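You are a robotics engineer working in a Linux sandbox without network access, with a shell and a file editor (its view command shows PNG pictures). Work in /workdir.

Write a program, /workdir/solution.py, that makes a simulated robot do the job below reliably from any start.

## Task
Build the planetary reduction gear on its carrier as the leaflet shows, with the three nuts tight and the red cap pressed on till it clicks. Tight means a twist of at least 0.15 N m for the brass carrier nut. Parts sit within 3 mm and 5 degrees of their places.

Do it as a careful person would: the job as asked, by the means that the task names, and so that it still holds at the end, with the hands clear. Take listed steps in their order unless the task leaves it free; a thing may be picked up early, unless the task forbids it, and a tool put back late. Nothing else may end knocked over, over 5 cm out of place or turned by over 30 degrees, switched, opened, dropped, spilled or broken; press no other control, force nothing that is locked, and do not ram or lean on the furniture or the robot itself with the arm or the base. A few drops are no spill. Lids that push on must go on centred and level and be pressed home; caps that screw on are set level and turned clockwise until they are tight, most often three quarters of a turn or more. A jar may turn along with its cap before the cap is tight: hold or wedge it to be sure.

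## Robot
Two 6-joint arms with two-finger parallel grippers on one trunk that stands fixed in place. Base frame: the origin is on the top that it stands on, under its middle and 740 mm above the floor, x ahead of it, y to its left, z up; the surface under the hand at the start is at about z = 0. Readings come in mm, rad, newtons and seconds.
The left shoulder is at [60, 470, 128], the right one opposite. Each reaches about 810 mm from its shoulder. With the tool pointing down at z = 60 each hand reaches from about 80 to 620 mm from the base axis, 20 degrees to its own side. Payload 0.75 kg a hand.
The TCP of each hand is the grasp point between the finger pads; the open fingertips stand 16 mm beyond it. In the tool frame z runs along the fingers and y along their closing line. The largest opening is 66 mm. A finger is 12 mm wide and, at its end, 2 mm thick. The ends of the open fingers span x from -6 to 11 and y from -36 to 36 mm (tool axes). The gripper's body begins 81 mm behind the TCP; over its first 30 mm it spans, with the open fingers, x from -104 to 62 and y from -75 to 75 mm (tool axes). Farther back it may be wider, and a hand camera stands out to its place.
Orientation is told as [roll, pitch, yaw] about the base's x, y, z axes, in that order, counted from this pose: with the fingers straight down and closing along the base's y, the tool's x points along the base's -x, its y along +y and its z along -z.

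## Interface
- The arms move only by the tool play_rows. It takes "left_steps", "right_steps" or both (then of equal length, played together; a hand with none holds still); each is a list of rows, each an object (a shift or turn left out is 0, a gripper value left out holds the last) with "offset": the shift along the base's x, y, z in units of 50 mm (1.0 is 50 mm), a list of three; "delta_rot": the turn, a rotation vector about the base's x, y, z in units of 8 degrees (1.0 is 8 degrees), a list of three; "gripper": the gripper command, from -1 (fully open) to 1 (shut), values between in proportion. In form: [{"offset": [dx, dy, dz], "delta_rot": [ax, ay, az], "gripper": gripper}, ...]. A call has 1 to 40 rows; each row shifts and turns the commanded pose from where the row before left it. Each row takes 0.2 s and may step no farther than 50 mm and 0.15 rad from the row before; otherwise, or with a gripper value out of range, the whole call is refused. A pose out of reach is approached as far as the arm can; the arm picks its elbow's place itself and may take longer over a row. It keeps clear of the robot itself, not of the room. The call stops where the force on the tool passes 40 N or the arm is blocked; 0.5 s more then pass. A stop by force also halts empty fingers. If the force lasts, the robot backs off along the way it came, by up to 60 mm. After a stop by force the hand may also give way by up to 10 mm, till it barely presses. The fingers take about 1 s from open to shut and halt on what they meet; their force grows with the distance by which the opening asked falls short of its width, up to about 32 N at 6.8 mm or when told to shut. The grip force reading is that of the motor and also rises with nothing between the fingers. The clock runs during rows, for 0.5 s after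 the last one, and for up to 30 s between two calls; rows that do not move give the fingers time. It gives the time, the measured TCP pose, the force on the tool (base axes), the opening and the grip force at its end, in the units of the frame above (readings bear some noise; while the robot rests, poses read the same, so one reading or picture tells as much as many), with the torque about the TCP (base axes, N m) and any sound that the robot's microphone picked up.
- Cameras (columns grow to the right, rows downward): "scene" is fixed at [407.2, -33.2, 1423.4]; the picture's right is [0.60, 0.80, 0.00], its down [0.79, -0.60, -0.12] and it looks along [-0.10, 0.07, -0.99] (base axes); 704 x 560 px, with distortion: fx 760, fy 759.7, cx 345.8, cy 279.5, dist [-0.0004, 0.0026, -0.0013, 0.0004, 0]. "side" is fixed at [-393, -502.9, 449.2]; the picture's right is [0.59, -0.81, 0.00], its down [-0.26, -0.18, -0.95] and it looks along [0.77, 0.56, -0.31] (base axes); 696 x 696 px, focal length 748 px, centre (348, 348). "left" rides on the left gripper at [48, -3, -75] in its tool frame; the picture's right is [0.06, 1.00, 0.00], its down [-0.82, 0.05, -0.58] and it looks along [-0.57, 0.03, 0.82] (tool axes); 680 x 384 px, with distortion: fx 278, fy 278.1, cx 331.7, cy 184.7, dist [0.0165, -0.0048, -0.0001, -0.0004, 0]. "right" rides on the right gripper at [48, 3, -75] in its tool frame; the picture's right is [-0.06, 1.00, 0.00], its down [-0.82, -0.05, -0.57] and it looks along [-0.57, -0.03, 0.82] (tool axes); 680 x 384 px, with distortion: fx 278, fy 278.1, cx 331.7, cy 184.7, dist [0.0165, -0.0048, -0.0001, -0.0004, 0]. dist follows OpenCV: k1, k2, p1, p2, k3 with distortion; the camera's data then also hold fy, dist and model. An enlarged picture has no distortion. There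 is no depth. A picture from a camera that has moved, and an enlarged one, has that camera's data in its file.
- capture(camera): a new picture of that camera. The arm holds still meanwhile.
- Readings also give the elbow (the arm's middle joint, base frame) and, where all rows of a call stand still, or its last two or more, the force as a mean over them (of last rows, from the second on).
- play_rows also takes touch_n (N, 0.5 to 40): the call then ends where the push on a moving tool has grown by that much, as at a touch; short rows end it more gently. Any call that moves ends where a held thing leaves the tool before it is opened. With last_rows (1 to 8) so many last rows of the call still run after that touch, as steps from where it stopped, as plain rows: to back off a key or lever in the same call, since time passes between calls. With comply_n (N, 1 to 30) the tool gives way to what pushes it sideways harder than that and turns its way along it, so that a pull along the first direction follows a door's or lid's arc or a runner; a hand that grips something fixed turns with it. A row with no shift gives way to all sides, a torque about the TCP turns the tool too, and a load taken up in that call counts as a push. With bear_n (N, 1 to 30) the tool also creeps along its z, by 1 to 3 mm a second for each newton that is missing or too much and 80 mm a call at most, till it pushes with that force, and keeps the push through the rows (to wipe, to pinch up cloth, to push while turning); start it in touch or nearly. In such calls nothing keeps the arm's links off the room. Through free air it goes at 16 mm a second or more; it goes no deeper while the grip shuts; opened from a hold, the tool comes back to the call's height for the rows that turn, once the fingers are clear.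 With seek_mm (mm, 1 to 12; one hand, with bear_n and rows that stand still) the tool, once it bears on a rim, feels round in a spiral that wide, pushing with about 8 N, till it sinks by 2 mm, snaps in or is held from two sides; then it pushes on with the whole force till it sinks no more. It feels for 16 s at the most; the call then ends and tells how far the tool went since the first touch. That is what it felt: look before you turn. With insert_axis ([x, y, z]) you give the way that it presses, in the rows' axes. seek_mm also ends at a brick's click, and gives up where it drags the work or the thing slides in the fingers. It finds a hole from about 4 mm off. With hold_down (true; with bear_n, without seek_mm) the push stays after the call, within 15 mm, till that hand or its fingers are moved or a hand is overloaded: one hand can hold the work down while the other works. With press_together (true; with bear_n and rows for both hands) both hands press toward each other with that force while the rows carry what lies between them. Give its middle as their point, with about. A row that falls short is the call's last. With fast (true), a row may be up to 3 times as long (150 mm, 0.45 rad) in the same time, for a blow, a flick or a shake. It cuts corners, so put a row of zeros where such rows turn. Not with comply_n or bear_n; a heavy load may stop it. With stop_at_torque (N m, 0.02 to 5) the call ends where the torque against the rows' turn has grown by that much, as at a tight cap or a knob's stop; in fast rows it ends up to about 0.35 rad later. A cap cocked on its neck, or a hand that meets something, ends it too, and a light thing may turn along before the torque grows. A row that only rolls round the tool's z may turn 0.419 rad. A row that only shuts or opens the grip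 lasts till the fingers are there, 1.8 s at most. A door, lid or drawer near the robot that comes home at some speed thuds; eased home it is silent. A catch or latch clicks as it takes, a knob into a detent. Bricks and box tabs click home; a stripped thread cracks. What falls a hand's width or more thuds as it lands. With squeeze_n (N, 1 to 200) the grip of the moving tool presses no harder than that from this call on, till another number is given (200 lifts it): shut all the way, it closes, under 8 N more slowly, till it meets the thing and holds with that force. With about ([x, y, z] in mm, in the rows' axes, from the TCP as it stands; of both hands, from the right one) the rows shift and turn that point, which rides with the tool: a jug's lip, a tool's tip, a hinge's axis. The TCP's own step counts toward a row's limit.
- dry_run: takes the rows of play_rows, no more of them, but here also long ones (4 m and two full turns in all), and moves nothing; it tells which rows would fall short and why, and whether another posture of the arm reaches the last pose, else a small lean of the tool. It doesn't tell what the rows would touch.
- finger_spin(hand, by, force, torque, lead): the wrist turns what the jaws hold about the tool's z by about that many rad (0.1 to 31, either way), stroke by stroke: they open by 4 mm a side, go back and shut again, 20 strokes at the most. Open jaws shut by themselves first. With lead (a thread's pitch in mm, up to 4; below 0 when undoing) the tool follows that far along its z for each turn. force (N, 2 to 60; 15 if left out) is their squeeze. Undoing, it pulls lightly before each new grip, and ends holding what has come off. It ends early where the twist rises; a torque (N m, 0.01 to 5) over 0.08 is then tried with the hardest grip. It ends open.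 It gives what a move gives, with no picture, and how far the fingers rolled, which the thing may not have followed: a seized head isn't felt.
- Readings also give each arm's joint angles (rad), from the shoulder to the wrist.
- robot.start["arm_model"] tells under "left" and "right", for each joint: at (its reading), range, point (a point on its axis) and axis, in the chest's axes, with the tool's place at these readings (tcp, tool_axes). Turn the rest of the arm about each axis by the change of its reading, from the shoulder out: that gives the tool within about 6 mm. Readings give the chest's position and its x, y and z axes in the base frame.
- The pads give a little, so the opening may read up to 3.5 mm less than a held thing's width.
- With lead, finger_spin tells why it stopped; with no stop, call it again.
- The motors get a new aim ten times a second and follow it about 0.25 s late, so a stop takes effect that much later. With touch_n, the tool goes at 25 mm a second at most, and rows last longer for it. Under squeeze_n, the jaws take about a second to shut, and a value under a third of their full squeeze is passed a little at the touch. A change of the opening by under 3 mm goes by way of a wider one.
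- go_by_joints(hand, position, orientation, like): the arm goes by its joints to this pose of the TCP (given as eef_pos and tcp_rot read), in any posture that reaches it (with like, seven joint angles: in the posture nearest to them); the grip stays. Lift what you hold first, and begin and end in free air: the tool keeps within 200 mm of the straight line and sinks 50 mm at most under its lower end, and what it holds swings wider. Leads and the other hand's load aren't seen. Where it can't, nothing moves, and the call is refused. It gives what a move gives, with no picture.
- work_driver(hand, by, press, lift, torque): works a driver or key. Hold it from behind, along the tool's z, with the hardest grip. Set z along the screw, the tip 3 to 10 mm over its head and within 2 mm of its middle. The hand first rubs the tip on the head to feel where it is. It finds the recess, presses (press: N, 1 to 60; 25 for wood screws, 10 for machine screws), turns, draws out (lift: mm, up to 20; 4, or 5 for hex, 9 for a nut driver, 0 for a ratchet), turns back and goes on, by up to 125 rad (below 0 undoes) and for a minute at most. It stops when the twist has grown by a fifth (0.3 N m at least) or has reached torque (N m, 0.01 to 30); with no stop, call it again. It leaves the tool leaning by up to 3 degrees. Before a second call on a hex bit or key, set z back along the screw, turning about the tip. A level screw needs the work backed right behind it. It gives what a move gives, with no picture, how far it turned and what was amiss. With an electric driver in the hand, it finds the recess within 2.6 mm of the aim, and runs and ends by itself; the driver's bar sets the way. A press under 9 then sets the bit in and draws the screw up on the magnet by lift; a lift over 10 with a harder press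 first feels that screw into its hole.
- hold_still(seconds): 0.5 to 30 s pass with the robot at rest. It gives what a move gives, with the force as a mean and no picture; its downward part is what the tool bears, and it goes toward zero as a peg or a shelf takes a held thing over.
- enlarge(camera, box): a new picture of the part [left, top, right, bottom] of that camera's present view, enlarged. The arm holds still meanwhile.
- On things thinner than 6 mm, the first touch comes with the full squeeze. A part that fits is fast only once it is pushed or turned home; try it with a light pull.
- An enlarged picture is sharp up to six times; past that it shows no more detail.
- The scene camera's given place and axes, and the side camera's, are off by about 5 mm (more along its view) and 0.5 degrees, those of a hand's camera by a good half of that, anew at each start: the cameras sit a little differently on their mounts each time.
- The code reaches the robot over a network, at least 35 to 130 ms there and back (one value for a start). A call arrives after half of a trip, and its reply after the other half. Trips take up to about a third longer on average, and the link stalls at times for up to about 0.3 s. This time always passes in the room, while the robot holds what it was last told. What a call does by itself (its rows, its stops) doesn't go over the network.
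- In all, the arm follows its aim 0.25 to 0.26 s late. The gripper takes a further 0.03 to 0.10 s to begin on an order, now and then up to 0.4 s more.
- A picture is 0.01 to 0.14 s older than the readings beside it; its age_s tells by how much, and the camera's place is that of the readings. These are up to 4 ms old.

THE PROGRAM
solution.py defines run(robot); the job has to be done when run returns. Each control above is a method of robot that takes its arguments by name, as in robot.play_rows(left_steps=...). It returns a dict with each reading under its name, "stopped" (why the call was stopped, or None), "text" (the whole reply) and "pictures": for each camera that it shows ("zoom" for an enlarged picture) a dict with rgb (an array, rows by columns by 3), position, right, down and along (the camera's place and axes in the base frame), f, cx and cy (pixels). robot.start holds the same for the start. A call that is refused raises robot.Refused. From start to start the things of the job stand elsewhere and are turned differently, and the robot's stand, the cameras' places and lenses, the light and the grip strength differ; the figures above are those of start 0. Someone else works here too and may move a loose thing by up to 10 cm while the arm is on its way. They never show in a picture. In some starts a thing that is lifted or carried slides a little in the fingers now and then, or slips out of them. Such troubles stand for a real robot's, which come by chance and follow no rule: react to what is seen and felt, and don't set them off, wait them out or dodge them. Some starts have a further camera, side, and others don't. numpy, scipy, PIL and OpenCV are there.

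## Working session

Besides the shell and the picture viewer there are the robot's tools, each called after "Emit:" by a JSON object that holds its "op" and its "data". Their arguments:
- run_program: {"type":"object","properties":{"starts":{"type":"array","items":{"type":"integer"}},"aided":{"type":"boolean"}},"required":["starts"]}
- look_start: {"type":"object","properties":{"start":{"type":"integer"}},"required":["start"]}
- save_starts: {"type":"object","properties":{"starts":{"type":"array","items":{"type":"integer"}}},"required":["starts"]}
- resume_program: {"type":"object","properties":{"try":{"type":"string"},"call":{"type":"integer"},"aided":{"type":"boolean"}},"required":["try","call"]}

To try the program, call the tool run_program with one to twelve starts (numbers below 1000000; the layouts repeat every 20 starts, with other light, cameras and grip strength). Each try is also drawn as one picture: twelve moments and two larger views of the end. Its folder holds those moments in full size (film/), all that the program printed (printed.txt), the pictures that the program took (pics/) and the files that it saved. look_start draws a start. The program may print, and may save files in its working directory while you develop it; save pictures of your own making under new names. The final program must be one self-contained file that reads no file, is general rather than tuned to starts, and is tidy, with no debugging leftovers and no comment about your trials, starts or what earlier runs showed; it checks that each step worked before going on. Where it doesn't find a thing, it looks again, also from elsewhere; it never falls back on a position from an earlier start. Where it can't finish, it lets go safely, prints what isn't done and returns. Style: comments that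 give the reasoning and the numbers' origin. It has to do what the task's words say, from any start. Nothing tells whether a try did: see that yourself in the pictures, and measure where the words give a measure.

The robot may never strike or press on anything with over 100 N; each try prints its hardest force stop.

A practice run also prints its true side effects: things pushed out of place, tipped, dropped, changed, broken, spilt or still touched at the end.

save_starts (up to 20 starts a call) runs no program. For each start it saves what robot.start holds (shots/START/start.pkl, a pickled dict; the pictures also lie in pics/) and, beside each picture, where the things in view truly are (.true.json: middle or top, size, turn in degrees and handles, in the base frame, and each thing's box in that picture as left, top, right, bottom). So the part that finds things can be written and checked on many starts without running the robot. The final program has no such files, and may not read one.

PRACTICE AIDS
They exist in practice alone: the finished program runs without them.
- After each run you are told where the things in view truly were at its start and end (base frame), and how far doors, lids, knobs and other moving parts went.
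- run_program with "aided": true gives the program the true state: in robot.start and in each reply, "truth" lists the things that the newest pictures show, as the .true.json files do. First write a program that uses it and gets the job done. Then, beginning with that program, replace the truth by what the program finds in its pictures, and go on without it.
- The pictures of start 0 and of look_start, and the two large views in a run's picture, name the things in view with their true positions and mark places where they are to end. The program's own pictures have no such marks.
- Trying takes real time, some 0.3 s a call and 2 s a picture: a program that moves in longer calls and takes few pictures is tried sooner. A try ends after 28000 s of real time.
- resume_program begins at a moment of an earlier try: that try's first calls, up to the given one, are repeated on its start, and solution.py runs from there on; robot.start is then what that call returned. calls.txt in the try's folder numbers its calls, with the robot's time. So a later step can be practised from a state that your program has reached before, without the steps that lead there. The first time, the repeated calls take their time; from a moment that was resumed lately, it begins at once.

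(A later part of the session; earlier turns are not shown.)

```bash
cd /workdir; cat src/i_work.py
```

```text
# --------------------------------------------------------------------------------------------
# Handwork: taking, setting down, fitting, tightening and pressing, each with its check
# --------------------------------------------------------------------------------------------

def on_axis(view, kind, T, height=0.2, tilt=0.005):
    """Fits a part that sits on a pin, stud or shaft at about T."""
    doubt = spread((0.6, 0.6, height), (tilt, tilt, 0.1))
    fits = [view.fit(kind.shape, inv(view.T) @ spun, doubt, 5 + 30 * tilt) for spun in spins(kind, T)]
    return Sighting(kind, view, max(fits, key=lambda fit: fit.score))


def look_at_carrier(bench, arm, centre, size):
    """A picture that is placed by the carrier in it, and what takes the true frame to the arm's own.
    The gears that show in it are measured anew, as fitting one part may turn the others."""
    view = look(arm, centre, size)
    hide(view, bench, arm, CARRIER)
    fit = view.fit(CARRIER, inv(view.T) @ bench.carrier, spread(0.6, 0.0015), 4)
    drift = view.T @ fit.T @ inv(bench.carrier) if fit.score > 0.3 else np.eye(4)
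    DEV.note('  carrier', 'v%d' % view.n, fit.score, fit.share, step_between(bench.carrier, view.T @ fit.T) * (1, 1, 1, 57, 57, 57)); DEV.mark(view, 'carrier', view.T @ fit.T, '%.2f' % fit.score)  #dev
    view.T = inv(drift) @ view.T
    DEV.anchor(view)  #dev
    for gear in bench.seated(SUN, PLANET) if not bench.seated(ANNULUS) else []:
        hide(view, bench, arm, gear)
        seen = on_axis(view, gear.kind, gear.T)
        DEV.note('  gear', gear.kind.name, seen.score, seen.share, step_between(gear.T, seen.T) * (1, 1, 1, 57, 57, 57))  #dev
        if seen.score > 0.45 and seen.share > 0.3:
            gear.T = pose((*seen.T[:2, 3], gear.T[2, 3]), about_z(heading(seen.T[:, 0])))
            DEV.mark(view, gear.kind.name, gear.T)  #dev
    hide(view, bench, arm)
    return view, drift


def held_fit(view, arm):
    """The best account of the part in the fingers, and its merit. It may have slid or swung between
    them, but not across them; what matches far from its last place is more likely the background."""
    kind, fits = arm.held, []
    for swing in (0, 0.25, -0.25, 0.5, -0.5):
        from_tips = pose(R=about_y(swing)) @ pose(-TIP) @ arm.hold
        doubt = spread((2.5, 1, 2.5), (0.03, 0.1, 0.03), from_tips) + spread(0, (0, 0, 0.1))
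        spun = spins(kind, inv(arm.mount) @ pose(TIP) @ from_tips, True)
        slides = [(*view.slide(kind.shape, T, 7 * view.f / T[2, 3], 3), T) for T in spun]
        starts = [shifted(view, T, shift) for _, shift, T in sorted(slides, key=lambda slide: -slide[0])[:3]]
        for T in [view.fit(kind.shape, T, doubt, 8).T for T in starts] + [spun[len(spun) // 2]]:
            fit = view.fit(kind.shape, T, doubt, 4)
            shift = apply(arm.mount @ fit.T, kind.middle) - apply(pose(TIP) @ from_tips, kind.middle)
            fits.append((fit.quality - 0.2 * abs(swing) - 0.012 * np.linalg.norm(shift * (1, 2.5, 1)), fit))
        merit, fit = max(fits, key=lambda found: found[0])
        if merit > 0.5:
            break
    return merit, fit


def check_hold(bench, arm):
    """Measures how the part sits in the fingers."""
    kind = arm.held
    if not arm.has_it:
        raise Setback(f'the {kind.name} is not in the fingers')
    view = look(arm, apply(arm.tool() @ arm.hold, kind.middle), 26 + max(2 * kind.radius, kind.height))
    hide(view, bench)
    if kind is CAP:
        view.keep_red()
    merit, fit = held_fit(view, arm)
    DEV.note('  hold', 'v%d' % view.n, kind.name, fit.score, fit.weakest, merit, step_between(arm.hold, arm.mount @ fit.T) * (1, 1, 1, 57, 57, 57)); DEV.mark(view, kind.name, view.T @ fit.T, 'hold %.2f' % fit.score)  #dev
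    if merit > 0.18:
        arm.hold = arm.mount @ fit.T


def pick_up(bench, part, arm, G, hold):
    """Takes a loose part, if a last look finds it much as it was planned."""
    kind = part.kind
    with bench.trying(G):
        bench.travel(arm, lookout(bench, part, G), WIDEST)
    view = look(arm, part.middle, 40 + max(2 * kind.radius, kind.height))
    bench.parts.remove(part)
    hide(view, bench)
    seen = identify(bench, view, [kind], part.middle, expected=part.T)
    if seen is None or seen.quality < 0.55:
        seen = identify(bench, view, [kind] + rivals(kind), part.middle, expected=part.T)
    if seen is None or seen.kind is not kind or bench.is_mirage(seen):
        bench.lost.append((kind, part.middle))
        raise Setback(f'the {kind.name} is no longer where it was')
    part = bench.enter(kind, seen.T)

    def change(other, other_hold):
        step, alike = step_between(G, other), other_hold[:3, 2] @ hold[:3, 2] > 0.995
        return 8 * step[3:] @ step[3:] if alike and np.linalg.norm(step[3:]) < 0.45 and np.linalg.norm(step[:3]) < 25 else np.inf

    cost, grasp = best_grasp(bench, [part], [arm], change)
    if grasp is None:
        raise Setback(f'the {kind.name} lies otherwise than it seemed')
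    G, hold, opening = grasp[2:]
    DEV.note('grasp', arm.side, kind.name, cost, opening, 'tilt', math.acos(-G[2, 2]) / DEG, 'slant', math.atan2(hold[0, 2], -hold[2, 2]) / DEG, arm.solve(G))  #dev
    above = moved(G, upward(G) * (arm.tool()[2, 3] - G[2, 3] - 5) / upward(G)[2])
    with bench.trying(G):
        arm.move(above, 15, opening=opening)
        arm.move(moved(G, 8 * upward(G)), 12)
        if bench.floor_under(part) is None:
            arm.settle(G, 1.2, 2)
        else:  # only touch puts the fingertips low enough
            arm.settle(moved(G, 4 * Z), 1.2, 2)
            arm.move(moved(G, -2.5 * Z), 4, free=False)
        arm.grip(0)
        DEV.note('  shut', arm.width, arm.miss(G))  #dev
        if arm.width < 3:
            bench.misses.append(part)
        if not -6 < arm.width - kind.span(hold) < 4:
            raise Setback(f'the fingers did not close on the {kind.name}')
    bench.parts.remove(part)
    if kind in PEGGED and abs(part.T[2, 3] - PEG_TOP) < 3:
        bench.pegs.append(Ring(part.T, 0, 0.72 * kind.radius, BOARD_TOP - PEG_TOP, 0))
    # Closing centres the part between the fingers, whatever the arm's own error is.
    error = inv(arm.tool()) @ G
    arm.held, arm.hold = kind, moved(error, -apply(error, TIP)[1] * Y) @ hold
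    arm.bear(kind.weight)
    arm.move(moved(arm.tool(), 16 * upward(G)), 8)


def let_go(bench, arm, opening=None):
    """Opens the fingers, no wider than they have to, and rises clear."""
    arm.relax()
    arm.grip(opening or (arm.held.span(arm.hold) if arm.held else arm.width) + 6)
    arm.held = None
    rise(bench, arm)


def rise(bench, arm):
    G = arm.tool()
    top = raised(G, DISC_TOP + 54 if bench.over_carrier(G[:3, 3], 25) else 54)
    if top[2, 3] > G[2, 3] + 1:
        arm.move(moved(G, (top[2, 3] - G[2, 3]) / upward(G)[2] * upward(G)), 12)


def set_down(bench, arm, T, level):
    """Leaves the part on a clear spot, for another grasp or the other hand."""
    kind = arm.held
    G, lift = placing(kind, T, arm.hold, level + 0.5)
    with bench.trying(G):
        bench.travel(arm, moved(G, (lift + 14) * Z))
        check_hold(bench, arm)
        axis = arm.tool()[:3, :3] @ arm.hold[:3, 2]
        T = pose(T[:3, 3], align(axis, T[:3, 2]) @ arm.tool()[:3, :3] @ arm.hold[:3, :3])
        planned, (G, lift) = G, placing(kind, T, arm.hold, level + 0.5)
        if np.linalg.norm(step_between(planned, G)[3:]) > 0.2:
            raise Setback(f'the {kind.name} has swung in the fingers')
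        arm.move(moved(G, (lift + 5) * Z), 8)
        arm.move(moved(G, (lift or -1.2) * Z), 4, free=False)
        DEV.note('set down', arm.side, T[:3, 3], T[:3, 2], lift, arm.miss(G))  #dev
        if arm.miss(G)[2] > lift + 3 + 0.3 * kind.weight:
            raise Setback(f'something is under the {kind.name}')
    bench.enter(kind, moved(T, arm.miss(G) * (1, 1, 0)))
    let_go(bench, arm)


def wiggle(arm, G, size):
    """Two small circles, with a twist to and fro that lets teeth and holes find each other."""
    T, path = G @ arm.hold, []
    for angle in np.linspace(0, 4 * np.pi, 17)[1:]:
        reach = size * min(angle / np.pi, (4 * np.pi - angle) / 1.5, 1)
        twist = 1.3 * reach / arm.held.radius * math.sin(1.5 * angle) * (arm.held in (PLANET, ANNULUS, COVER))
        path.append(arm.solve(moved(T, polar(reach, angle)) @ pose(R=about_z(twist)) @ inv(arm.hold)))
    arm.follow(path, free=False)


def lower(arm, G, catches, lift):
    """Lets the part down in stages that end just past each place where it may catch. The arm
    gives by 1 mm to the newton, so a part that catches is only touched. Tells whether it got down."""
    end = lift or -1.2
    stages = [height - 3.5 for height in catches]
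    stages += list(np.linspace(stages[-1], end, int((stages[-1] - end) / 12) + 2)[1:])
    for stage in stages:
        for size in (0, 2, 3, 4):
            if size:
                wiggle(arm, moved(G, (arm.miss(G)[2] - 3.5) * Z), size)
            arm.move(moved(G, stage * Z), 5, free=False)
            DEV.note('  stage', stage, size, arm.miss(moved(G, stage * Z)))  #dev
            if arm.miss(G)[2] < max(stage, 0) + 2:
                break
        else:
            return False
    return True


def insert(bench, arm, seat, T):
    """Brings the part in the hand into its seat and lets go."""
    kind, catch = seat.kind, seat.catches[0]
    planned = T @ inv(arm.hold)
    hover = catch + (22 if kind is PIN else 11)  # nearer, the hole behind a pin would pass for its end
    bench.travel(arm, moved(planned, hover * Z))
    for listener in bench.arms:
        listener.heard = ''
    DEV.note('insert', arm.side, kind.name, 'tilt', math.acos(-planned[2, 2]) / DEG, arm.q, arm.miss(moved(planned, hover * Z)))  #dev
    for _ in range(3):
        check_hold(bench, arm)
        _, drift = look_at_carrier(bench, arm, (bench.carrier[:3, 3] + T[:3, 3]) / 2 + 20 * Z, 120)
        T = min(seat.poses(bench), key=lambda other: np.linalg.norm(step_between(planned @ arm.hold, other)[3:]))
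        G, lift = placing(kind, drift @ T, arm.hold, seat.floor)
        if np.linalg.norm(step_between(planned, G)[3:]) > 0.25 or not np.isfinite(arm.strain(G)):
            raise Setback(f'the {kind.name} has turned in the fingers')
        arm.settle(moved(G, (catch + 3.5) * Z), 0.7)
        home = lower(arm, G, seat.catches, lift)
        if home and kind in (SUN, PLANET, ANNULUS, COVER):  # these can tip in the fingers if they catch
            check_hold(bench, arm)
            off = step_between(drift @ T, arm.tool() @ arm.hold)
            home = off[2] + np.hypot(*off[3:5]) * kind.radius / 2 < 3.5
            DEV.note('  home', home, off * (1, 1, 1, 57, 57, 57))  #dev
        if home:
            return T
        arm.move(moved(G, hover * Z), 6)
    bench.spurned.append(planned)
    raise Setback(f'the {kind.name} does not go into its place')


def over_seat(bench, arm, seat, T):
    """What a picture shows of a part that should be at T, or has stuck above it."""
    kind = seat.kind
    view, _ = look_at_carrier(bench, arm, apply(T, kind.middle), 80 + 1.3 * kind.radius)
    if kind is CAP:
        view.keep_red()
    found = [on_axis(view, kind, T, 2, 0.03)]
    if found[0].score < 0.55:
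        found += [on_axis(view, kind, moved(T, height * Z), 2, 0.12) for height in np.arange(3, seat.catches[0] + 5, 4)]
    seen = max(found, key=lambda s: s.score - 0.12 * (s is not found[0]))
    DEV.note('confirm', 'v%d' % view.n, kind.name, seen.score, seen.share, len(found), step_between(T, seen.T) * (1, 1, 1, 57, 57, 57)); DEV.mark(view, kind.name, seen.T, 'seated %.2f' % seen.score)  #dev
    return seen


def confirm(bench, arm, seat, T):
    """Enters a part that has left the fingers over its seat: as seated only if it is seen to be.
    A doubt is settled by a second look from another side."""
    def stuck(seen):
        off = step_between(T, seen.T)
        return off[2] > 3 or np.hypot(*off[3:5]) > (10 if kind is CAP else 6) * DEG  # the press rights a cap

    kind, seen = seat.kind, over_seat(bench, arm, seat, T)
    if seen.score < 0.45 or stuck(seen):
        yaw = heading(arm.tool()[:3, :3] @ -X)
        aside = vantage(bench, bench.fitter, seen.middle, 170, (yaw + 1.5, yaw - 1.5, yaw + 3))
        if aside is not None:
            part = bench.enter(kind, seen.T)
            bench.travel(bench.fitter, aside, WIDEST)
            bench.parts.remove(part)
            seen = max(seen, over_seat(bench, bench.fitter, seat, T), key=lambda s: s.score)
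    if seen.score < 0.33:
        bench.lost.append((kind, T[:3, 3]))
        raise Setback(f'the {kind.name} is not in its place')
    if stuck(seen):
        bench.enter(kind, seen.T)
        raise Setback(f'the {kind.name} has stuck on its way down')
    seen = on_axis(seen.view, kind, T)
    return bench.enter(kind, pose((*seen.T[:2, 3], T[2, 3]), about_z(heading(seen.T[:, 0]))), seat)


def shut_pose(bench, point, part):
    """The easiest pose that has the shut fingertips at a point, pointing down."""
    arm, solids = bench.fitter, bench.solids(without=part)
    poses = [pose(point - R @ TIP, R) for R in (about_z(k * 30 * DEG) @ DOWN for k in range(12))]
    return min(poses, key=lambda G: effort(bench, arm, G) + crowding(solids, G, 0) + abs(arm.solve(G)[5] - arm.q[5]))


def view_gears(bench):
    """A free view of the whole gear train."""
    centre = bench.carrier[:3, 3] + 20 * Z
    T = vantage(bench, bench.fitter, centre, 190, (0, -0.8, 0.8))
    if T is None:
        raise Setback('the gears cannot be seen from above')
    bench.travel(bench.fitter, T, WIDEST)
    return look_at_carrier(bench, bench.fitter, centre, 150)[0]


CENTRED = 1.6  # mm: about half of what the task allows


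def centre_annulus(bench, annulus):
    """It has play enough to end nearly 3 mm off its place. The shut fingers push it back."""
    arm, place = bench.fitter, Ring(bench.carrier, 0, ANNULUS.radius, 0, 19.5)
    for give in (1, 1.8, 2.6):  # the arm gives way before the annulus slides
        offset = (annulus.middle - bench.carrier[:3, 3]) * (1, 1, 0)
        DEV.note('  annulus off', offset)  #dev
        if np.linalg.norm(offset) < CENTRED:
            return
        G = shut_pose(bench, bench.carrier[:3, 3] + 79 * unit(offset) + 14 * Z, annulus)
        gap = place.distance(apply(G, finger_points(0, (0, 3, 5)))).min()
        bench.travel(arm, moved(G, 25 * Z))
        arm.grip(0)
        arm.move(G, 8)
        arm.move(moved(G, -(gap + give) * unit(offset)), 3, free=False)
        DEV.note('  pushed', gap, give, arm.miss(moved(G, -gap * unit(offset))))  #dev
        arm.move(G, 6, free=False)
        rise(bench, arm)
        view = view_gears(bench)
        hide(view, bench, but=annulus)
        seen = on_axis(view, ANNULUS, moved(annulus.T, -offset / 2))
        DEV.note('  annulus', 'v%d' % seen.view.n, seen.score, seen.share); DEV.mark(seen.view, 'annulus', seen.T)  #dev
        if seen.score > 0.45:
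            annulus.T = pose((*seen.T[:2, 3], annulus.T[2, 3]), about_z(heading(seen.T[:, 0])))


LEAD = 1.25 / (2 * np.pi)  # of the studs' thread, in mm to the rad
NUT_SEAT = 28.5            # the cover's top face, over the disc
TWIST = 0.22               # N m: well over the 0.15 that is asked, and less than makes the fingers walk off
NUT_OPENING = 33.0         # the fingers turn back clear of the nut, and of the shaft beside it
WRIST = 2.75               # how far the last joint is turned either way; it ends at 3.05


def stroke(arm, T, motion, *arguments):
    """Turns the nut at T by a motion of the arm. Gives its new pose, and whether the twist rose."""
    start, met = arm.q[5], False
    try:
        motion(*arguments, stop_at_torque=TWIST)
    except Setback as setback:
        met = 'torque' in str(setback)
        if not met:
            raise
    turned = arm.q[5] - start
    DEV.note('  stroke', T[2, 3] - DISC_TOP, turned, met, arm.reply[arm.side + '_wrist_torque'], arm.width, arm.miss(T))  #dev
    return pose(T[:3, 3] - turned * LEAD * Z, about_z(-turned) @ T[:3, :3]), met


def start_thread(arm, T):
    """A first turn with a light push, while the nut is still held level. Gives its new pose."""
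    T = pose(T[:3, 3], about_z(heading((arm.tool() @ arm.hold)[:, 0])))
    with contextlib.suppress(Setback):  # it may have caught all the same, so it must not be lifted
        arm.bear(-2)
        arm.follow([arm.q], free=False)
        T, _ = stroke(arm, T, arm.roll, WRIST - arm.q[5], 0)
    return T


def take_nut(arm, nut, point, spin):
    """Sets the open fingers round a nut, with this point of the tool on its axis and the wrist near
    spin. Their tips stay 3 mm over the cover's hub."""
    turns = [about_z(heading(nut.T[:, 0]) + k * 60 * DEG) @ DOWN for k in range(6)]
    G = min((pose(nut.T[:3, 3] + 12.5 * Z - R @ point, R) for R in turns), key=lambda G: abs(arm.solve(G)[5] - spin))
    if abs(arm.solve(G)[5] - arm.q[5]) > 0.05 or arm.width < NUT_OPENING - 3:
        arm.roll(arm.solve(G)[5] - arm.q[5], NUT_OPENING)
    if np.linalg.norm(arm.miss(G) * (1, 1, 0.6)) > 1.2:
        arm.settle(G, 1.3, 2)


def see_nut(bench, arm, nut):
    """Measures a nut on its stud. Counting the turns tells its height better, unless it has slipped."""
    view = look(arm, nut.middle, 48)
    hide(view, bench, but=nut)
    for height in nut.T[2, 3], *(DISC_TOP + np.linspace(NUT_SEAT, THREAD_START, 4)):
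        seen = on_axis(view, NUT, pose((*nut.T[:2, 3], height), nut.T[:3, :3]), 1, 0.01)
        DEV.note('  nut', 'v%d' % view.n, seen.score, apply(inv(bench.carrier), seen.T[:3, 3]), nut.T[2, 3] - DISC_TOP); DEV.mark(view, 'nut', seen.T, '%.2f' % seen.score)  #dev
        if seen.score > 0.5:
            slipped = abs(seen.T[2, 3] - nut.T[2, 3]) > 0.9
            nut.T = pose((*seen.T[:2, 3], (seen if slipped else nut).T[2, 3]), about_z(heading(seen.T[:, 0])))
            return


def tighten(bench, nut):
    """Spins a nut down by the wrist alone till it nears the cover, then twists it slowly. It is
    tight when it sits on the cover and a fresh grip meets the full twist almost at once."""
    arm, seat, met = bench.fitter, DISC_TOP + NUT_SEAT, False
    if np.linalg.norm(arm.miss(nut.T)[:2]) > 5:
        above = [raised(pose(nut.T[:3, 3], about_z(yaw) @ DOWN), DISC_TOP + 62) for yaw in range(6)]
        bench.travel(arm, min(above, key=lambda G: abs(arm.solve(G)[5])), NUT_OPENING)
    for _ in range(20):
        free = (nut.T[2, 3] - seat - 0.2) / LEAD
        if free > 1 and not met:
            take_nut(arm, nut, TIP * Z, 0.35 - WRIST)
            nut.T, met = stroke(arm, nut.T, arm.roll, min(free, WRIST - arm.q[5]), 0)
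            continue
        arm.relax()
        take_nut(arm, nut, TIP, min(arm.q[5], 0.5))
        see_nut(bench, arm, nut)
        if nut.T[2, 3] > DISC_TOP + THREAD_START - 1.5:
            nut.seat = None
            raise Setback('the nut has not caught on the thread')
        met = False
        if nut.T[2, 3] < seat + 1.3:
            take_nut(arm, nut, TIP, arm.q[5])
            arm.grip(0)
            if arm.width < NUT.width - 6:
                nut.seat = None
                raise Setback('the nut is not on its stud')
            start = arm.q[5]
            nut.T, met = stroke(arm, nut.T, arm.twist, 1.6)
            nut.T[2, 3] = max(nut.T[2, 3], seat)
            if met and arm.q[5] - start < 0.7:
                return let_go(bench, arm, NUT_OPENING)
    raise Setback('the nut does not get tight')


def press_home(bench, cap):
    """Presses on the cap with shut fingers, a little harder each time, till it clicks."""
    arm, G = bench.fitter, shut_pose(bench, apply(cap.T, CAP.height * Z), cap)
    bench.travel(arm, moved(G, 14 * Z))
    arm.grip(0)
    arm.settle(moved(G, 3 * Z), 1.5, 2)
    arm.move(moved(G, -1.5 * Z), 4, free=False)
    touch = arm.solve(G)
    for force in (8, 14, 19, 24, 29):  # it clicks at about 14 N
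        arm.bear(-force)
        arm.follow([touch] * 2, free=False)
        DEV.note('  press', force, arm.miss(G), arm.reply[arm.side + '_contact_force'], arm.heard)  #dev
        if clicked(bench):
            break
    arm.relax()
    rise(bench, arm)
    if not clicked(bench):
        cap.seat = None
        raise Setback('the cap has not clicked')


def clicked(bench):
    return any(sound in arm.heard for arm in bench.arms for sound in ('snap', 'click'))
```

```bash
cd /workdir; cat src/j_job.py src/h_plan.py; cat src/dev.py
```

```text
# --------------------------------------------------------------------------------------------
# The job, step by step as on the leaflet
# --------------------------------------------------------------------------------------------

def recover(bench):
    """After a setback: gets the hand clear, and finds what has fallen or been moved."""
    arm = bench.active
    if arm.held and not arm.has_it:
        bench.lost.append((arm.held, apply(arm.tool(), TIP)))
        arm.held = None
    if arm.held:
        arm.bear(arm.held.weight)
        rise(bench, arm)
    else:
        let_go(bench, arm)
    while bench.lost and not arm.held:
        kind, near = bench.lost.pop()
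        search(bench, kind, near)


def persist(bench, step, *arguments, tries=6):
    """Does a step, and after each setback tries it again."""
    for attempt in range(tries):
        try:
            if attempt:
                recover(bench)
            return step(bench, *arguments)
        except (Setback, ValueError, cv2.error) as setback:  # a fit that breaks down may work on a new picture
            print(f'Setback: {setback}')
            if not isinstance(setback, Setback): import traceback; DEV.note('BUG', traceback.format_exc())  #dev
            DEV.note('SETBACK', setback)  #dev
            last = setback
    raise Trouble(last)


def fit_part(bench, seat):
    """Brings a part to its seat, by way of as many spots as it needs."""
    kind, arm = seat.kind, bench.active
    for _ in range(6):
        if not arm.held:
            if not any(part.kind is kind and not part.seat for part in bench.parts):
                search(bench, kind)
            part, arm, G, hold = plan(bench, seat)
            pick_up(bench, part, arm, G, hold)
        _, put = best_put(bench, arm, seat, arm.hold, clear_spots(bench, arm, kind))
        if put is None:
            raise Trouble(f'there is nowhere to put the {kind.name}')
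        T, level = put
        if level is not None:
            set_down(bench, arm, T, level)
            continue
        try:
            T = insert(bench, arm, seat, T)
        except Setback:
            # A part that slips out right over its seat may well have slid home.
            if arm.has_it or np.linalg.norm(((arm.tool() @ arm.hold) - T)[:2, 3]) > 5:
                raise
            arm.held = None
        else:
            if kind is NUT:
                T = start_thread(arm, T)
        let_go(bench, arm, NUT_OPENING if kind is NUT else None)
        return confirm(bench, arm, seat, T)
    raise Setback(f'the {kind.name} cannot be turned upright')


def do_step(bench, seat):
    """One part of the leaflet, from wherever an earlier try has left it."""
    part = next((part for part in bench.parts if part.seat is seat), None) or fit_part(bench, seat)
    if seat.kind is ANNULUS:
        centre_annulus(bench, part)
    if seat.kind is NUT:
        tighten(bench, part)
    if seat.kind is CAP and not clicked(bench):
        press_home(bench, part)


def check_kit(bench):
    find_leaflet(bench)
    take_stock(bench, tiles(bench))
    for kind in bench.missing():
        if kind is not SOCKET:
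            search(bench, kind)
            break


def build(bench, done):
    for seat in LEAFLET[len(done):]:
        DEV.step(bench, done)  #dev
        if seat.kind is ANNULUS:  # it has to meet all three planets at once
            persist(bench, view_gears)
        persist(bench, do_step, seat, tries=10)
        done.append(seat)


def clear_hands(bench):
    """Puts down whatever is still held, and takes both arms out of the way."""
    arm = bench.active
    if arm.held:
        seat = Seat(arm.held, (0, 0, 0), 0, ())
        _, put = best_put(bench, arm, seat, arm.hold, clear_spots(bench, arm, arm.held), False)
        if put:
            set_down(bench, arm, *put)
    for arm in bench.arms:
        bench.park(arm)


def run(robot):
    robot = DEV.begin(robot)  #dev
    bench, done = Bench([Arm(robot, side) for side in ('left', 'right')]), []
    try:
        persist(bench, get_bearings, tries=2)
        persist(bench, check_kit, tries=3)
        build(bench, done)
        print('The gear is built: the three nuts are tight and the cap has clicked.')
    except Trouble as trouble:
        print(f'Stopped: {trouble}. Not done: ' + ', '.join(seat.kind.name for seat in LEAFLET[len(done):]))
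    try:
        persist(bench, clear_hands, tries=3)
    except Trouble as trouble:
        print(f'The hands are not clear: {trouble}')
    DEV.end()  #dev


# --------------------------------------------------------------------------------------------
# Planning: which hand takes a part and how, and whether it has to be set down on the way
# --------------------------------------------------------------------------------------------

class Seat:
    """A part's place on the carrier, and the heights above it at which the part may catch.

    guide: the kind that it slides over, which has some play of its own.
    floor: how high over the disc the fingertips stop; a flat ring slides the rest by itself."""

    def __init__(self, kind, at, height, catches, guide=None, floor=0.7):
        self.kind, self.at, self.height, self.catches = kind, np.array(at, float), height, catches
        self.guide, self.floor = guide, DISC_TOP + floor

    def phase(self, bench):
        """The turn that the part must have on the carrier; None if any will do."""
        def meshed(gear):
            T = inv(bench.carrier) @ gear.T
            if gear.kind is SUN:  # a tooth of one faces a gap of the other
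                line = heading(self.at)
                return line + np.pi + np.pi / 16 - (heading(T[:, 0]) - line) * 20 / 16
            line = heading(T[:, 3])
            return line + np.pi / 52 + (heading(T[:, 0]) - line - np.pi) * 16 / 52

        if self.kind in (PLANET, ANNULUS):
            phases = np.array([meshed(gear) for gear in bench.seated(SUN if self.kind is PLANET else PLANET)])
            return float(np.angle(np.exp(1j * self.kind.turns * phases).sum())) / self.kind.turns
        return 0.0 if self.kind is COVER else None

    def poses(self, bench):
        at, phase = self.at, self.phase(bench)
        for guide in bench.seated(self.guide) if self.guide else []:
            offset = (apply(inv(bench.carrier), guide.middle) - self.at) * (1, 1, 0)
            if np.linalg.norm(offset) < 3:
                at = self.at + 0.7 * offset  # it is measured to a third of its play
        count = 72 if phase is None else self.kind.turns
        return [bench.carrier @ pose(at + self.height * Z, about_z((phase or 0) + 2 * np.pi * k / count)) for k in range(count)]


THREAD_START = 36.0  # the height at which a nut that is put on its stud comes to rest
LEAFLET = [*(Seat(PIN, at, -10, (10,)) for at in PINS),
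           Seat(THRUST, (0, 0, 0), 0.5, (48,), floor=6),  # the pins and studs crowd the fingers
           *(Seat(WASHER, at, 0.5, (25.5,), PIN) for at in PINS),
           *(Seat(CAGE, at, 3.5, (22.5,), PIN) for at in PINS),
           Seat(SUN, (0, 0, 0), 3.5, (45,)),
           *(Seat(PLANET, at, 3.5, (22.5, 16), CAGE) for at in PINS),
           Seat(ANNULUS, (0, 0, 0), 0.5, (19,)),
           Seat(COVER, (0, 0, 0), 19.8, (22.4, 17.7, 6)),
           *(Seat(NUT, at, THREAD_START, (6.4,)) for at in STUDS),
           Seat(CAP, (0, 0, 0), 40, (8,))]


def cheapest(options, dear, allowed=lambda *option: True):
    """The least total and its option. Each option begins with a first part of its cost; the rest
    is dear to work out, so that is done only while the option can still win."""
    queue = [(option[0], k, False) for k, option in enumerate(options) if np.isfinite(option[0])]
    heapq.heapify(queue)
    while queue and np.isfinite(queue[0][0]):
        cost, k, complete = heapq.heappop(queue)
        if not complete:
            heapq.heappush(queue, (cost + dear(*options[k][1:]), k, True))
        elif allowed(*options[k][1:]):
            return cost, options[k][1:]
    return np.inf, None


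def effort(bench, arm, G):
    """A cost for a stretched arm, a tilted tool, and a pose like one that has failed."""
    cost = arm.strain(G) + math.acos(min(-G[2, 2], 1.0)) ** 2
    for step in (step_between(G, failed) for failed in bench.spurned):
        cost += 3 * math.exp(-step[:3] @ step[:3] / 40 ** 2 - step[3:] @ step[3:] / 0.5 ** 2)
    return cost


def crowding(solids, G, opening):
    """A cost for what stands close to the hand. Fingertips may just brush the surface below."""
    room = gaps(solids, apply(G, hand_points(opening)))
    return np.inf if room.min() < -1.4 else float(2 * np.exp(-room / 2.5).sum())


def upward(G):
    """The steepest way off a part that keeps it midway between the fingers."""
    return unit(Z - G[2, 1] * G[:3, 1])


def raised(G, height):
    """G moved upward till the open hand is above this height."""
    return moved(G, max(height - apply(G, hand_points(WIDEST))[:, 2].min(), 0) * Z)


def lookout(bench, part, G):
    """Where the hand stands for a last look at a part that it is to take at G."""
    clear = DISC_TOP + 54 if bench.over_carrier(G[:3, 3], 25) else 54
    return raised(G @ pose(-15 * Z), max(clear, apply(part.T, part.kind.points)[:, 2].max() + 20))


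def slant_of(hold):
    """The angle (rad) between the fingers and a part in them: 0 if they come from its top."""
    return np.pi / 2 if abs(hold[1, 2]) > 0.7 else math.atan2(hold[0, 2], -hold[2, 2])


@functools.cache
def grips(kind, steep):
    """Poses of the tool in a part's axes. If the part lies, its y has to be level."""
    if not steep:
        spins_ = (0, np.pi)
    elif kind in (PLANET, NUT):  # on two pairs of teeth, or on two flats
        spins_ = (np.arange(kind.turns) + 0.5 * (kind is PLANET)) * 2 * np.pi / kind.turns
    else:
        spins_ = np.arange(24) * 15 * DEG
    found = []
    for slant in np.arange(-20, 20) * 9 * DEG:
        across = abs(math.sin(slant))  # a slanted fingertip hangs one corner lower
        # A nut is held on the axis that the wrist turns about, the annulus by its rim.
        point = TIP * Z if kind is NUT and not slant else TIP - 1.5 * across * Z - 61 * Y * (kind is ANNULUS)
        for R in (about_z(spin) @ about_y(slant) @ DOWN for spin in spins_):
            found.append(pose((kind.hold_height + 3 * across) * Z - R @ point, R))
    for R in (np.array([way * Y, way * Z, X]).T for way in (-1, 1) if not steep):  # by its two ends
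        found.append(pose(kind.middle + min(kind.radius - 1.5, 12) * X - R @ TIP, R))
    return np.array(found)


def grasps(bench, part):
    """Poses of the tool on a part, no more than 56 degrees from upright, and the holds that they give."""
    kind, T = part.kind, part.T
    steep = bool(abs(T[2, 2]) > 0.6)
    if not (kind.turns and steep):
        T = pose(T[:3, 3], about_z(heading(T[:, 2])) @ about_y(math.acos(np.clip(T[2, 2], -1, 1))))
    ends = [T] + [T @ pose(kind.height * Z, DOWN)] * int(kind.reversible and T[2, 2] < 0.6)
    found = [(G, inv(G) @ end) for end in ends for G in end @ grips(kind, steep) if G[2, 2] < -0.55]
    floor = bench.floor_under(part)
    if floor is not None:  # the fingertips can get no lower than a flat ring, so they must be nearly level
        lifts = [(G, hold, placing(kind, G @ hold, hold, floor)[1]) for G, hold in found]
        found = [(moved(G, lift * Z), inv(moved(G, lift * Z)) @ G @ hold) for G, hold, lift in lifts if not lift or G[2, 2] < -0.98]
    # A stubby part can be taken at a greater slant than it is fitted with, and be set down first.
    most = np.inf if T[2, 2] < 0.6 else 1.0 if kind.stubby else kind.slant + 0.01
    return [(G, hold) for G, hold in found if abs(slant_of(hold)) < most]


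def best_grasp(bench, parts, arms, bias, onward=lambda arm, hold: 0):
    """The cost, and (part, arm, tool's pose, hold, opening). bias and onward add to the cost."""
    solids, options = {part: bench.solids(without=part) for part in parts}, []
    for part in parts:
        for G, hold in grasps(bench, part):
            for arm in arms if np.isfinite(bias(G, hold)) else []:
                cost, width = effort(bench, arm, G) + bias(G, hold), part.kind.span(hold)
                options += [(cost, part, arm, G, hold, width + 14), (cost + 0.7, part, arm, G, hold, width + 8)]

    def dear(part, arm, G, hold, opening):
        cost = crowding(solids[part], G, opening) + 0.3 * arm.strain(lookout(bench, part, G))
        return cost + onward(arm, hold) if np.isfinite(cost) else cost

    return cheapest(options, dear, lambda part, arm, G, *_: bench.permits(arm, lookout(bench, part, G), G))


def clear_spots(bench, arm, kind):
    """Some flat, free places that this arm reaches, and the arm that fits the parts too; with a cost."""
    def reach(other, point):
        return other.strain(pose(point + 30 * Z, about_z(heading(point - other.shoulder)) @ DOWN))

    solids, spots = bench.solids(), []
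    radius = max(kind.radius + 10, 36)
    probe = np.vstack([circle(r, 6) for r in np.arange(radius, 0, -12)])
    for point in bench.carrier[:3, 3] * (1, 1, 0) + lattice(np.arange(-200, 181, 20), np.arange(-220, 241, 20), (0,)):
        levels = bench.levels(point, kind.radius + 12)
        # The hand has to turn clear of the pole and of the arms' bases.
        if len(levels) == 1 and np.linalg.norm(point) > 150 and not any(other.near_base(point) for other in bench.arms):
            point = point + levels[0] * Z
            spots.append((reach(arm, point) + reach(bench.fitter, point), point))
    chosen = []
    for cost, point in sorted(spots, key=lambda spot: spot[0]):
        if np.isfinite(cost) and len(chosen) < 6 and all(np.linalg.norm(point - other) > 55 for _, other in chosen) \
                and not bench.over_carrier(point, 60) and gaps(solids, point + probe).min() > 4:
            chosen.append((reach(bench.fitter, point), point))
    return chosen


def placing(kind, T, hold, floor):
    """The tool's pose that has a part at T, and how far above it the fingertips have to stay."""
    G = T @ inv(hold)
    return G, max(floor - apply(G, finger_points(kind.span(hold), (0,)))[..., 2].min(), 0)


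def best_put(bench, arm, seat, hold, spots, fit=True):
    """The cost, and (the part's next pose, the height of the surface there; None in its seat)."""
    kind, solids, options = seat.kind, bench.solids(), []
    slant = slant_of(hold)

    def distant(other):  # the longer the arm's stretch, the less exact it is, above all under load
        return (9 if kind.turns else 3) * (np.linalg.norm(bench.carrier[:3, 3] - other.shoulder) / 600) ** 2

    def offer(cost, T, level):
        G, lift = placing(kind, T, hold, seat.floor if level is None else level + 0.5)
        if kind is NUT and level is None:  # the wrist needs room for the first turn
            cost += 0.5 * (arm.solve(G)[5] + 2.2) ** 2 * (arm.solve(G)[5] > -2.2)
        options.append((cost + effort(bench, arm, G), T, level, moved(G, lift * Z)))

    if fit and abs(slant) < kind.slant + 0.1:
        for T in seat.poses(bench):
            offer(distant(arm) + 4 * slant ** 2, T, None)
    detour = 5 if arm is bench.fitter else 2.5  # a hand gains little by passing a part to itself
    for quarters in range(-2, 3):  # upright, or part of the way there
        pitch = slant - quarters * np.pi / 2
        if abs(pitch) < 1.0 and (quarters == 0 or kind.stubby):
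            for yaw in np.arange(12) * 30 * DEG:
                R = about_z(yaw) @ about_y(pitch) @ DOWN @ hold[:3, :3]
                R = align(R[:, 2], unit(R[:, 2] * ((1, 1, 0) if quarters % 2 else Z))) @ R
                base = -(R @ kind.middle) * (1, 1, 0) - (kind.points @ R[2]).min() * Z
                for cost, spot in spots:
                    offer(detour + cost + distant(bench.fitter) + 5 * abs(quarters), pose(spot + base, R), spot[2])

    def dear(T, level, G):
        cost = crowding(solids, G, kind.span(hold) + 6) + 0.3 * arm.strain(raised(G, 54 if level is not None else DISC_TOP + 54))
        if T[2, 2] < 0.6 and np.isfinite(cost):  # it must be possible to turn it further from there
            limit = math.acos(max(T[2, 2], -1)) - 0.5
            further = best_grasp(bench, [Part(kind, T)], bench.arms, lambda _, new: 0 if abs(slant_of(new)) < limit else np.inf)
            cost += min(max(further[0] - 1, 0), 9)
        return cost

    cost, best = cheapest(options, dear)
    return cost, best and best[:2]


def plan(bench, seat):
    """The grasp that brings one of the loose parts to the seat most easily."""
    spots = {arm: clear_spots(bench, arm, seat.kind) for arm in bench.arms}
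    known = {}

    def quarters(_, hold):  # the least that the rest can cost
        return 5 * math.ceil((abs(slant_of(hold)) - 1.0) / (np.pi / 2))

    def onward(arm, hold):
        key = arm, round(slant_of(hold), 2), seat.kind.span(hold)
        if key not in known:
            known[key] = best_put(bench, arm, seat, hold, spots[arm])[0] - quarters(None, hold)
        return known[key]

    parts = [part for part in bench.parts if part.kind is seat.kind and not part.seat]
    cost, grasp = best_grasp(bench, parts, bench.arms, quarters, onward)
    if grasp is None:
        raise Trouble(f'no hand can get at the {seat.kind.name}' if parts else f'no {seat.kind.name} is to be found')
    DEV.note('plan', seat.kind.name, cost, grasp[0].middle, grasp[1].side)  #dev
    return grasp[:4]


# ---- development only ----
import pickle as _pk, time as _tm
np.set_printoptions(precision=2, suppress=True, linewidth=220)
class _Rec:
    """Wraps the robot and records every call, with pictures."""
    def __init__(s, robot):
        s._r = robot; s.start = robot.start; s.Refused = robot.Refused; s.n = 0; s.tag = ''; s.clock = robot.start['clock']
        s.f = open('log.pkl', 'wb'); s._put('start', {}, robot.start)
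    def _put(s, name, kw, r):
        d = {a: b for a, b in r.items() if a != 'pictures'}
        d['pictures'] = {c: {a: (b if a != 'rgb' else cv2.imencode('.jpg', b[..., ::-1], [cv2.IMWRITE_JPEG_QUALITY, 97, cv2.IMWRITE_JPEG_SAMPLING_FACTOR, cv2.IMWRITE_JPEG_SAMPLING_FACTOR_444])[1]) for a, b in p.items()} for c, p in r.get('pictures', {}).items()}
        _pk.dump({'n': s.n, 'call': name, 'kw': kw, 'r': d, 'tag': s.tag, 'wall': _tm.time(), 'cpu': _tm.process_time()}, s.f); s.f.flush()
        s.clock = r.get('clock', s.clock)
    def __getattr__(s, name):
        fn = getattr(s._r, name)
        def call(**kw):
            r = fn(**kw); s.n += 1; s._put(name, kw, r)
            if name == 'dry_run': DEV.note('  dry', r['text'][:150] if 'short' in r['text'] else 'ok')
            if r.get('stopped'): DEV.note('STOPPED', r['stopped'])
            for l in r.get('text', '').split('\n'):
                if 'heard' in l: DEV.note('SOUND', l[l.index('heard'):][:60])
            return r
        return call
class _Dev:
    robot = None; out = None
    def begin(s, robot):
        s.robot = _Rec(robot); s.out = open('out.txt', 'w', buffering=1); s.meta = open('views.pkl', 'wb'); s.t0 = _tm.time(); return s.robot
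    def note(s, *a):
        a = [round(float(x), 2) if isinstance(x, (float, np.floating)) else x for x in a]
        if s.out: print(s.robot.n, *a, file=s.out)
        elif getattr(s, 'loud', 0): print(*a)
    def view(s, view, arm):
        if s.out: view.n = s.robot.n; _pk.dump(('view', view.n, view.T, arm.side, arm.mount, arm.width), s.meta); s.meta.flush()
    def anchor(s, view):
        if s.out: _pk.dump(('anchor', view.n, view.T), s.meta)
    def step(s, bench, done):
        s.note('==== step', len(done), LEAFLET[len(done)].kind.name, 'clock', s.robot.clock, 'wall', round(_tm.time() - s.t0), 'cpu', round(_tm.process_time()))
        s.robot.tag = '%d %s' % (len(done), LEAFLET[len(done)].kind.name)
        P = lambda L: [(p.kind.name, p.T, LEAFLET.index(p.seat) if p.seat else None) for p in L]
        arms = [{k: v for k, v in a.__dict__.items() if k not in ('robot', 'reply', 'held', 'shunned')} for a in bench.arms]
        _pk.dump(dict(n=s.robot.n, done=len(done), arms=arms, carrier=bench.carrier, leaflet=(bench.leaflet, bench.leaflet_width), parts=P(bench.parts), sockets=P(bench.sockets), pegs=[r.__dict__ for r in bench.pegs], active=bench.arms.index(bench.active)), open('state%02d.pkl' % len(done), 'wb'))
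    def restore(s, robot, path):
        st = _pk.load(open(path, 'rb')); K = {k.name: k for k in KIT}; arms = []
        for d in st['arms']:
            a = Arm.__new__(Arm); a.__dict__.update(d); a.robot = robot; a.held = None; a.shunned = Ring(pose(a.shoulder * (1, 1, 0)), 0, 117, -50, 75); arms.append(a)
        b = Bench(arms); b.carrier = st['carrier']; b.leaflet, b.leaflet_width = st.get('leaflet', (b.leaflet, b.leaflet_width)); b.active = arms[st['active']]
        for name, T, seated in st['parts'] + st['sockets']: b.enter(K[name], T, None if seated is None or seated is False else LEAFLET[seated])
        for d in st['pegs']: r = Ring.__new__(Ring); r.__dict__.update(d); b.pegs.append(r)
        return b, LEAFLET[:st['done']]
    def end(s):
        s.note('==== end clock', s.robot.clock, 'wall', round(_tm.time() - s.t0), 'cpu', round(_tm.process_time())); print('calls', s.robot.n, 'clock', s.robot.clock, 'wall', round(_tm.time() - s.t0))
    def mark(s, view, name, T, text=''):
        if s.out: _pk.dump(('mark', view.n, name, inv(view.T) @ T, text), s.meta); s.meta.flush()
    def found(s, view, tag, found):
        d = lambda f: '%s %s t%d q%.2f s%.2f w%.1f' % (f.kind.name, np.round(f.middle, 1), math.acos(np.clip(f.T[2, 2], -1, 1)) / DEG, f.quality, f.score, f.worth)
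        rest = [f for f in found[1:] if f.kind is not found[0].kind or abs(f.T[:3, 2] @ found[0].T[:3, 2]) < .9 or f.T[2, 2] * found[0].T[2, 2] < -.5 or abs(f.middle[2] - found[0].middle[2]) > 4]
        s.note(tag, 'v%d' % view.n, ' | '.join(d(f) for f in found[:1] + rest[:1]))
        if found: s.mark(view, found[0].kind.name, found[0].T, '%s %.2f' % (tag, found[0].quality))
DEV = _Dev()
```

```bash
cd /workdir; diff src_018/g_find.py src/g_find.py | head -150; cat /tmp/u2.py; cat /tmp/s3.py; cat tools/dv.py
```

```text
23,31c23,26
< def lying(kind, bearing):
<     """The turn of a part that lies on its side with its top this way, and its middle's height."""
<     R = about_z(bearing) @ about_y(np.pi / 2)
<     return (R @ about_y(0.09) @ about_z(30 * DEG), 10.4) if kind is NUT else (R, kind.radius)  # on flange and flat
< 
< 
< def leaning(kind, tilt, downhill, level):
<     """The turn of a flat part that has the lowest point of its rim at this level, and its middle's height."""
<     return turn(tilt * np.cross(Z, downhill)), level + kind.radius * math.sin(tilt) + kind.height / 2 * math.cos(tilt)
---
> def resting(kind, R, point, level):
>     """The pose of a part with this turn that has its middle over a point, and its lowest point at a level."""
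>     height = level - ((kind.points - kind.middle) @ R[2]).min()
>     return pose(np.r_[point[:2], height] - R @ kind.middle, R)
36,41c31,32
<     off the board; 2: propped up on anything."""
<     outside, levels = bench.past_edge(point), bench.levels(point, 16)
<     compass = [bench.ground[:3, :3] @ polar(1, k * 45 * DEG) for k in range(8)]
<     ways = []  # the turn, and the height of the middle
<     if oddness == (kind in PEGGED):
<         ways += [(np.eye(3), level + kind.height / 2) for level in levels]
---
>     off the board; 2: at any tilt, as after a fall."""
>     outside, turns, poses = bench.past_edge(point), [np.eye(3)] * (oddness == (kind in PEGGED)), []
43c34
<         ways.append((np.eye(3), PEG_TOP + kind.height / 2))
---
>         poses.append(resting(kind, np.eye(3), point, PEG_TOP))
46,50c37,39
<         for k in range(count):
<             R, height = lying(kind, k / count * np.pi * (1 if kind.reversible else 2))
<             ways += [(R, level + height) for level in levels]
<         if not kind.reversible:
<             ways += [(DOWN, level + kind.height / 2) for level in levels]
---
>         side = about_y(np.pi / 2 + 0.09) @ about_z(30 * DEG) if kind is NUT else about_y(np.pi / 2)  # on flange and flat
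>         turns += [about_z(k / count * np.pi * (1 if kind.reversible else 2)) @ side for k in range(count)]
>         turns += [DOWN] * (not kind.reversible)
52c41
<         for out in compass:
---
>         for out in (bench.ground[:3, :3] @ polar(1, k * 45 * DEG) for k in range(8)):
55,59c44,50
<                     ways.append(leaning(kind, math.asin(min(BOARD_TOP / (foot * kind.radius), 0.75)), out, 0))
<     elif oddness == 2 and kind.radius > 12:
<         tilts = (0.1, 0.2, 0.35) if kind.radius > 40 else (0.22, 0.45, 0.7)
<         ways += [leaning(kind, tilt, out, level) for tilt in tilts for out in compass for level in levels]
<     return [pose(np.r_[point[:2], height] - R @ kind.middle, R) for R, height in ways]
---
>                     tilt = math.asin(min(BOARD_TOP / (foot * kind.radius), 0.75))
>                     poses.append(resting(kind, turn(tilt * np.cross(Z, out)), point, 0))
>     elif oddness == 2:
>         for tilt in (0.1, 0.2, 0.35, 0.5) if kind.radius > 40 else np.arange(1, 7 if kind.reversible else 11) * 15 * DEG:
>             count = max(8, int(22 * math.sin(tilt)))
>             turns += [turn(polar(tilt, 2 * np.pi * k / count)) for k in range(count)]
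>     return poses + [resting(kind, R, point, level) for R in turns for level in bench.levels(point, 16)]
69a61,70
> def honed(view, kind, T):
>     """Tips a part to all sides, in steps that halve, to where it matches best. Gives that score too."""
>     level = apply(T, kind.points)[:, 2].min()
>     for step in np.array([8, 4]) * DEG / (1 + (kind.radius > 40)):
>         turns = [turn(polar(step * (k > 0), k * 60 * DEG)) for k in range(7)]
>         tipped = [resting(kind, T[:3, :3] @ R, apply(T, kind.middle), level) for R in turns]
>         score, T = max((slid(view, kind, T, 4) for T in tipped), key=lambda found: found[0])
>     return score, T
> 
> 
72c73
<     count = {COVER: 24, NUT: 5}.get(kind, 4) if kind.turns and (always or abs(T[2, 2]) > 0.3) else 1
---
>     count = {COVER: 24, NUT: 5}.get(kind, 4) if kind.turns and (always or abs(T[2, 2]) > 0.3 or kind is not NUT) else 1
144c145
<     if kind.radius > 12 and sighting.T[:3, 2] @ unit(view.T[:3, 3] - middle) < 0.4:
---
>     if not kind.stubby and sighting.T[:3, 2] @ unit(view.T[:3, 3] - middle) < 0.4:
159a161,162
>         if oddness == 2:
>             scored = sorted((honed(view, kind, T) for score, T in scored[:8] if score > 0.28), key=lambda t: -t[0])
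exec(open('/tmp/s3.py').read())
rows=[]
for name,call,ns,true in (('019_start108',161,(166,168,226),(220,54,15)),('019_start113',188,(193,195,198),(187,-38,26)),('019_start100',543,(582,633,751),(480,188,30)),('019_start112',580,(586,599,928),(331,33,31))):
    R=Run(name); b,kind=bench_at(R,call); row=[]
    for n in ns:
        v=R.view(n); b.leaflet_width=1; cover_known(b,v,True); b.leaflet_width=420; t0=time.time()
        if v.scale(true)>4: found=[s for s in [identify(b,v,[kind]+rivals(kind),np.array(true)+(3,4,0))] if s]
        else: found=sorted(proposals(b,v,[kind],2),key=lambda s:-s.worth)
        print(name,n,'%.1fs'%(time.time()-t0),len(found),*['\n    %s %s t%d q%.2f s%.2f sh%.2f w%.1f'%(s.kind.name,np.round(s.middle-true,1),math.acos(s.T[2,2])/DEG,s.quality,s.score,s.share,s.worth) for s in found[:3]])
        row.append(draw(v,[(s.kind.shape,s.T,'') for s in found[:1]]))
    rows.append(np.hstack(row))
cv2.imwrite('/workdir/view/a.png',np.vstack(rows)[...,::-1])
exec(open('/workdir/tools/dv.py').read())
import re, time
def bench_at(R, call):
    """The bench as it was known right after a drop."""
    f=f'/workdir/runs/{R.name}/'
    r=Rb(); r.start=dict(R.L[0]['r']); r.start['pictures']={n:pic(R.L[0],n) for n in R.L[0]['r']['pictures']}
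    path=[p for p in sorted(glob.glob(f+'state*.pkl')) if pickle.load(open(p,'rb'))['n']<=call][-1]
    b,done=DEV.restore(r,path); n0=pickle.load(open(path,'rb'))['n']
    lines=[l for l in open(f+'out.txt') if n0<=int(l.split()[0])<=call]; kind=LEAFLET[len(done)].kind
    at=np.array(re.search(r'\[(.*)\]',[l for l in lines if ' plan ' in l][0])[1].split(),float)
    part=min((p for p in b.parts if p.kind is kind and not p.seat),key=lambda p:np.linalg.norm(p.middle-at)); b.parts.remove(part)
    if kind in PEGGED and abs(part.T[2,3]-PEG_TOP)<3: b.pegs.append(Ring(part.T,0,0.72*kind.radius,BOARD_TOP-PEG_TOP,0))
    return b,kind
# offline access to a dev run: views with true poses, marks, drawing
import sys,pickle,glob; sys.path.insert(0,'/workdir/tools')
for _f in sorted(glob.glob('/workdir/src/[a-z]_*.py'))+['/workdir/src/dev.py']: exec(compile(open(_f).read(),_f,'exec'))
from lg import load,pic; from mont import mont
class Rb: pass
class Run:
    def __init__(s,name):
        s.name=name; s.L=load(name); s.meta={}; s.marks={}
        with open(f'/workdir/runs/{name}/views.pkl','rb') as f:
            while True:
                try: m=pickle.load(f)
                except (EOFError,pickle.UnpicklingError): break
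                if m[0]=='view': s.meta[m[1]]=m[2:]
                elif m[0]=='mark': s.marks.setdefault(m[1],[]).append(m[2:])
        s.by={d['n']:d for d in s.L}
    def tagged(s,tag): return [n for n in s.meta if tag in s.by[n]['tag']]
    def view(s,n):
        T,side,mount,w=s.meta[n]; v=View(pic(s.by[n]),T); mask_fingers(v,mount,w); v.n=n; v.mount=mount; return v
    def bench(s):
        r=Rb(); r.start=dict(s.L[0]['r']); r.start['pictures']={n:pic(s.L[0],n) for n in s.L[0]['r']['pictures']}
        b=Bench([Arm(r,x) for x in('left','right')]); b.carrier=pickle.load(open(f'/workdir/runs/{s.name}/carrier.pkl','rb')); return b
def draw(v,items,blind=False):
    img=v.rgb.copy()
    if blind: img[v.blind>0]=img[v.blind>0]//2+np.array([60,0,60],np.uint8)
    for k,(shape,T,text) in enumerate(items):
        c=[(0,255,0),(0,255,255),(255,0,255),(255,120,0)][k%4]; C=inv(v.T)@T
        for p in v.outline(shape,C,True)[2]: cv2.circle(img,tuple(np.round(p*16).astype(int)),9,c,-1,cv2.LINE_AA,4)
        if text: p=np.clip(v.project(C[:3,3])+(12,-12),(0,28),(560,375)); cv2.putText(img,text,tuple(p.astype(int)),0,.55,c,1,cv2.LINE_AA)
    return img
```

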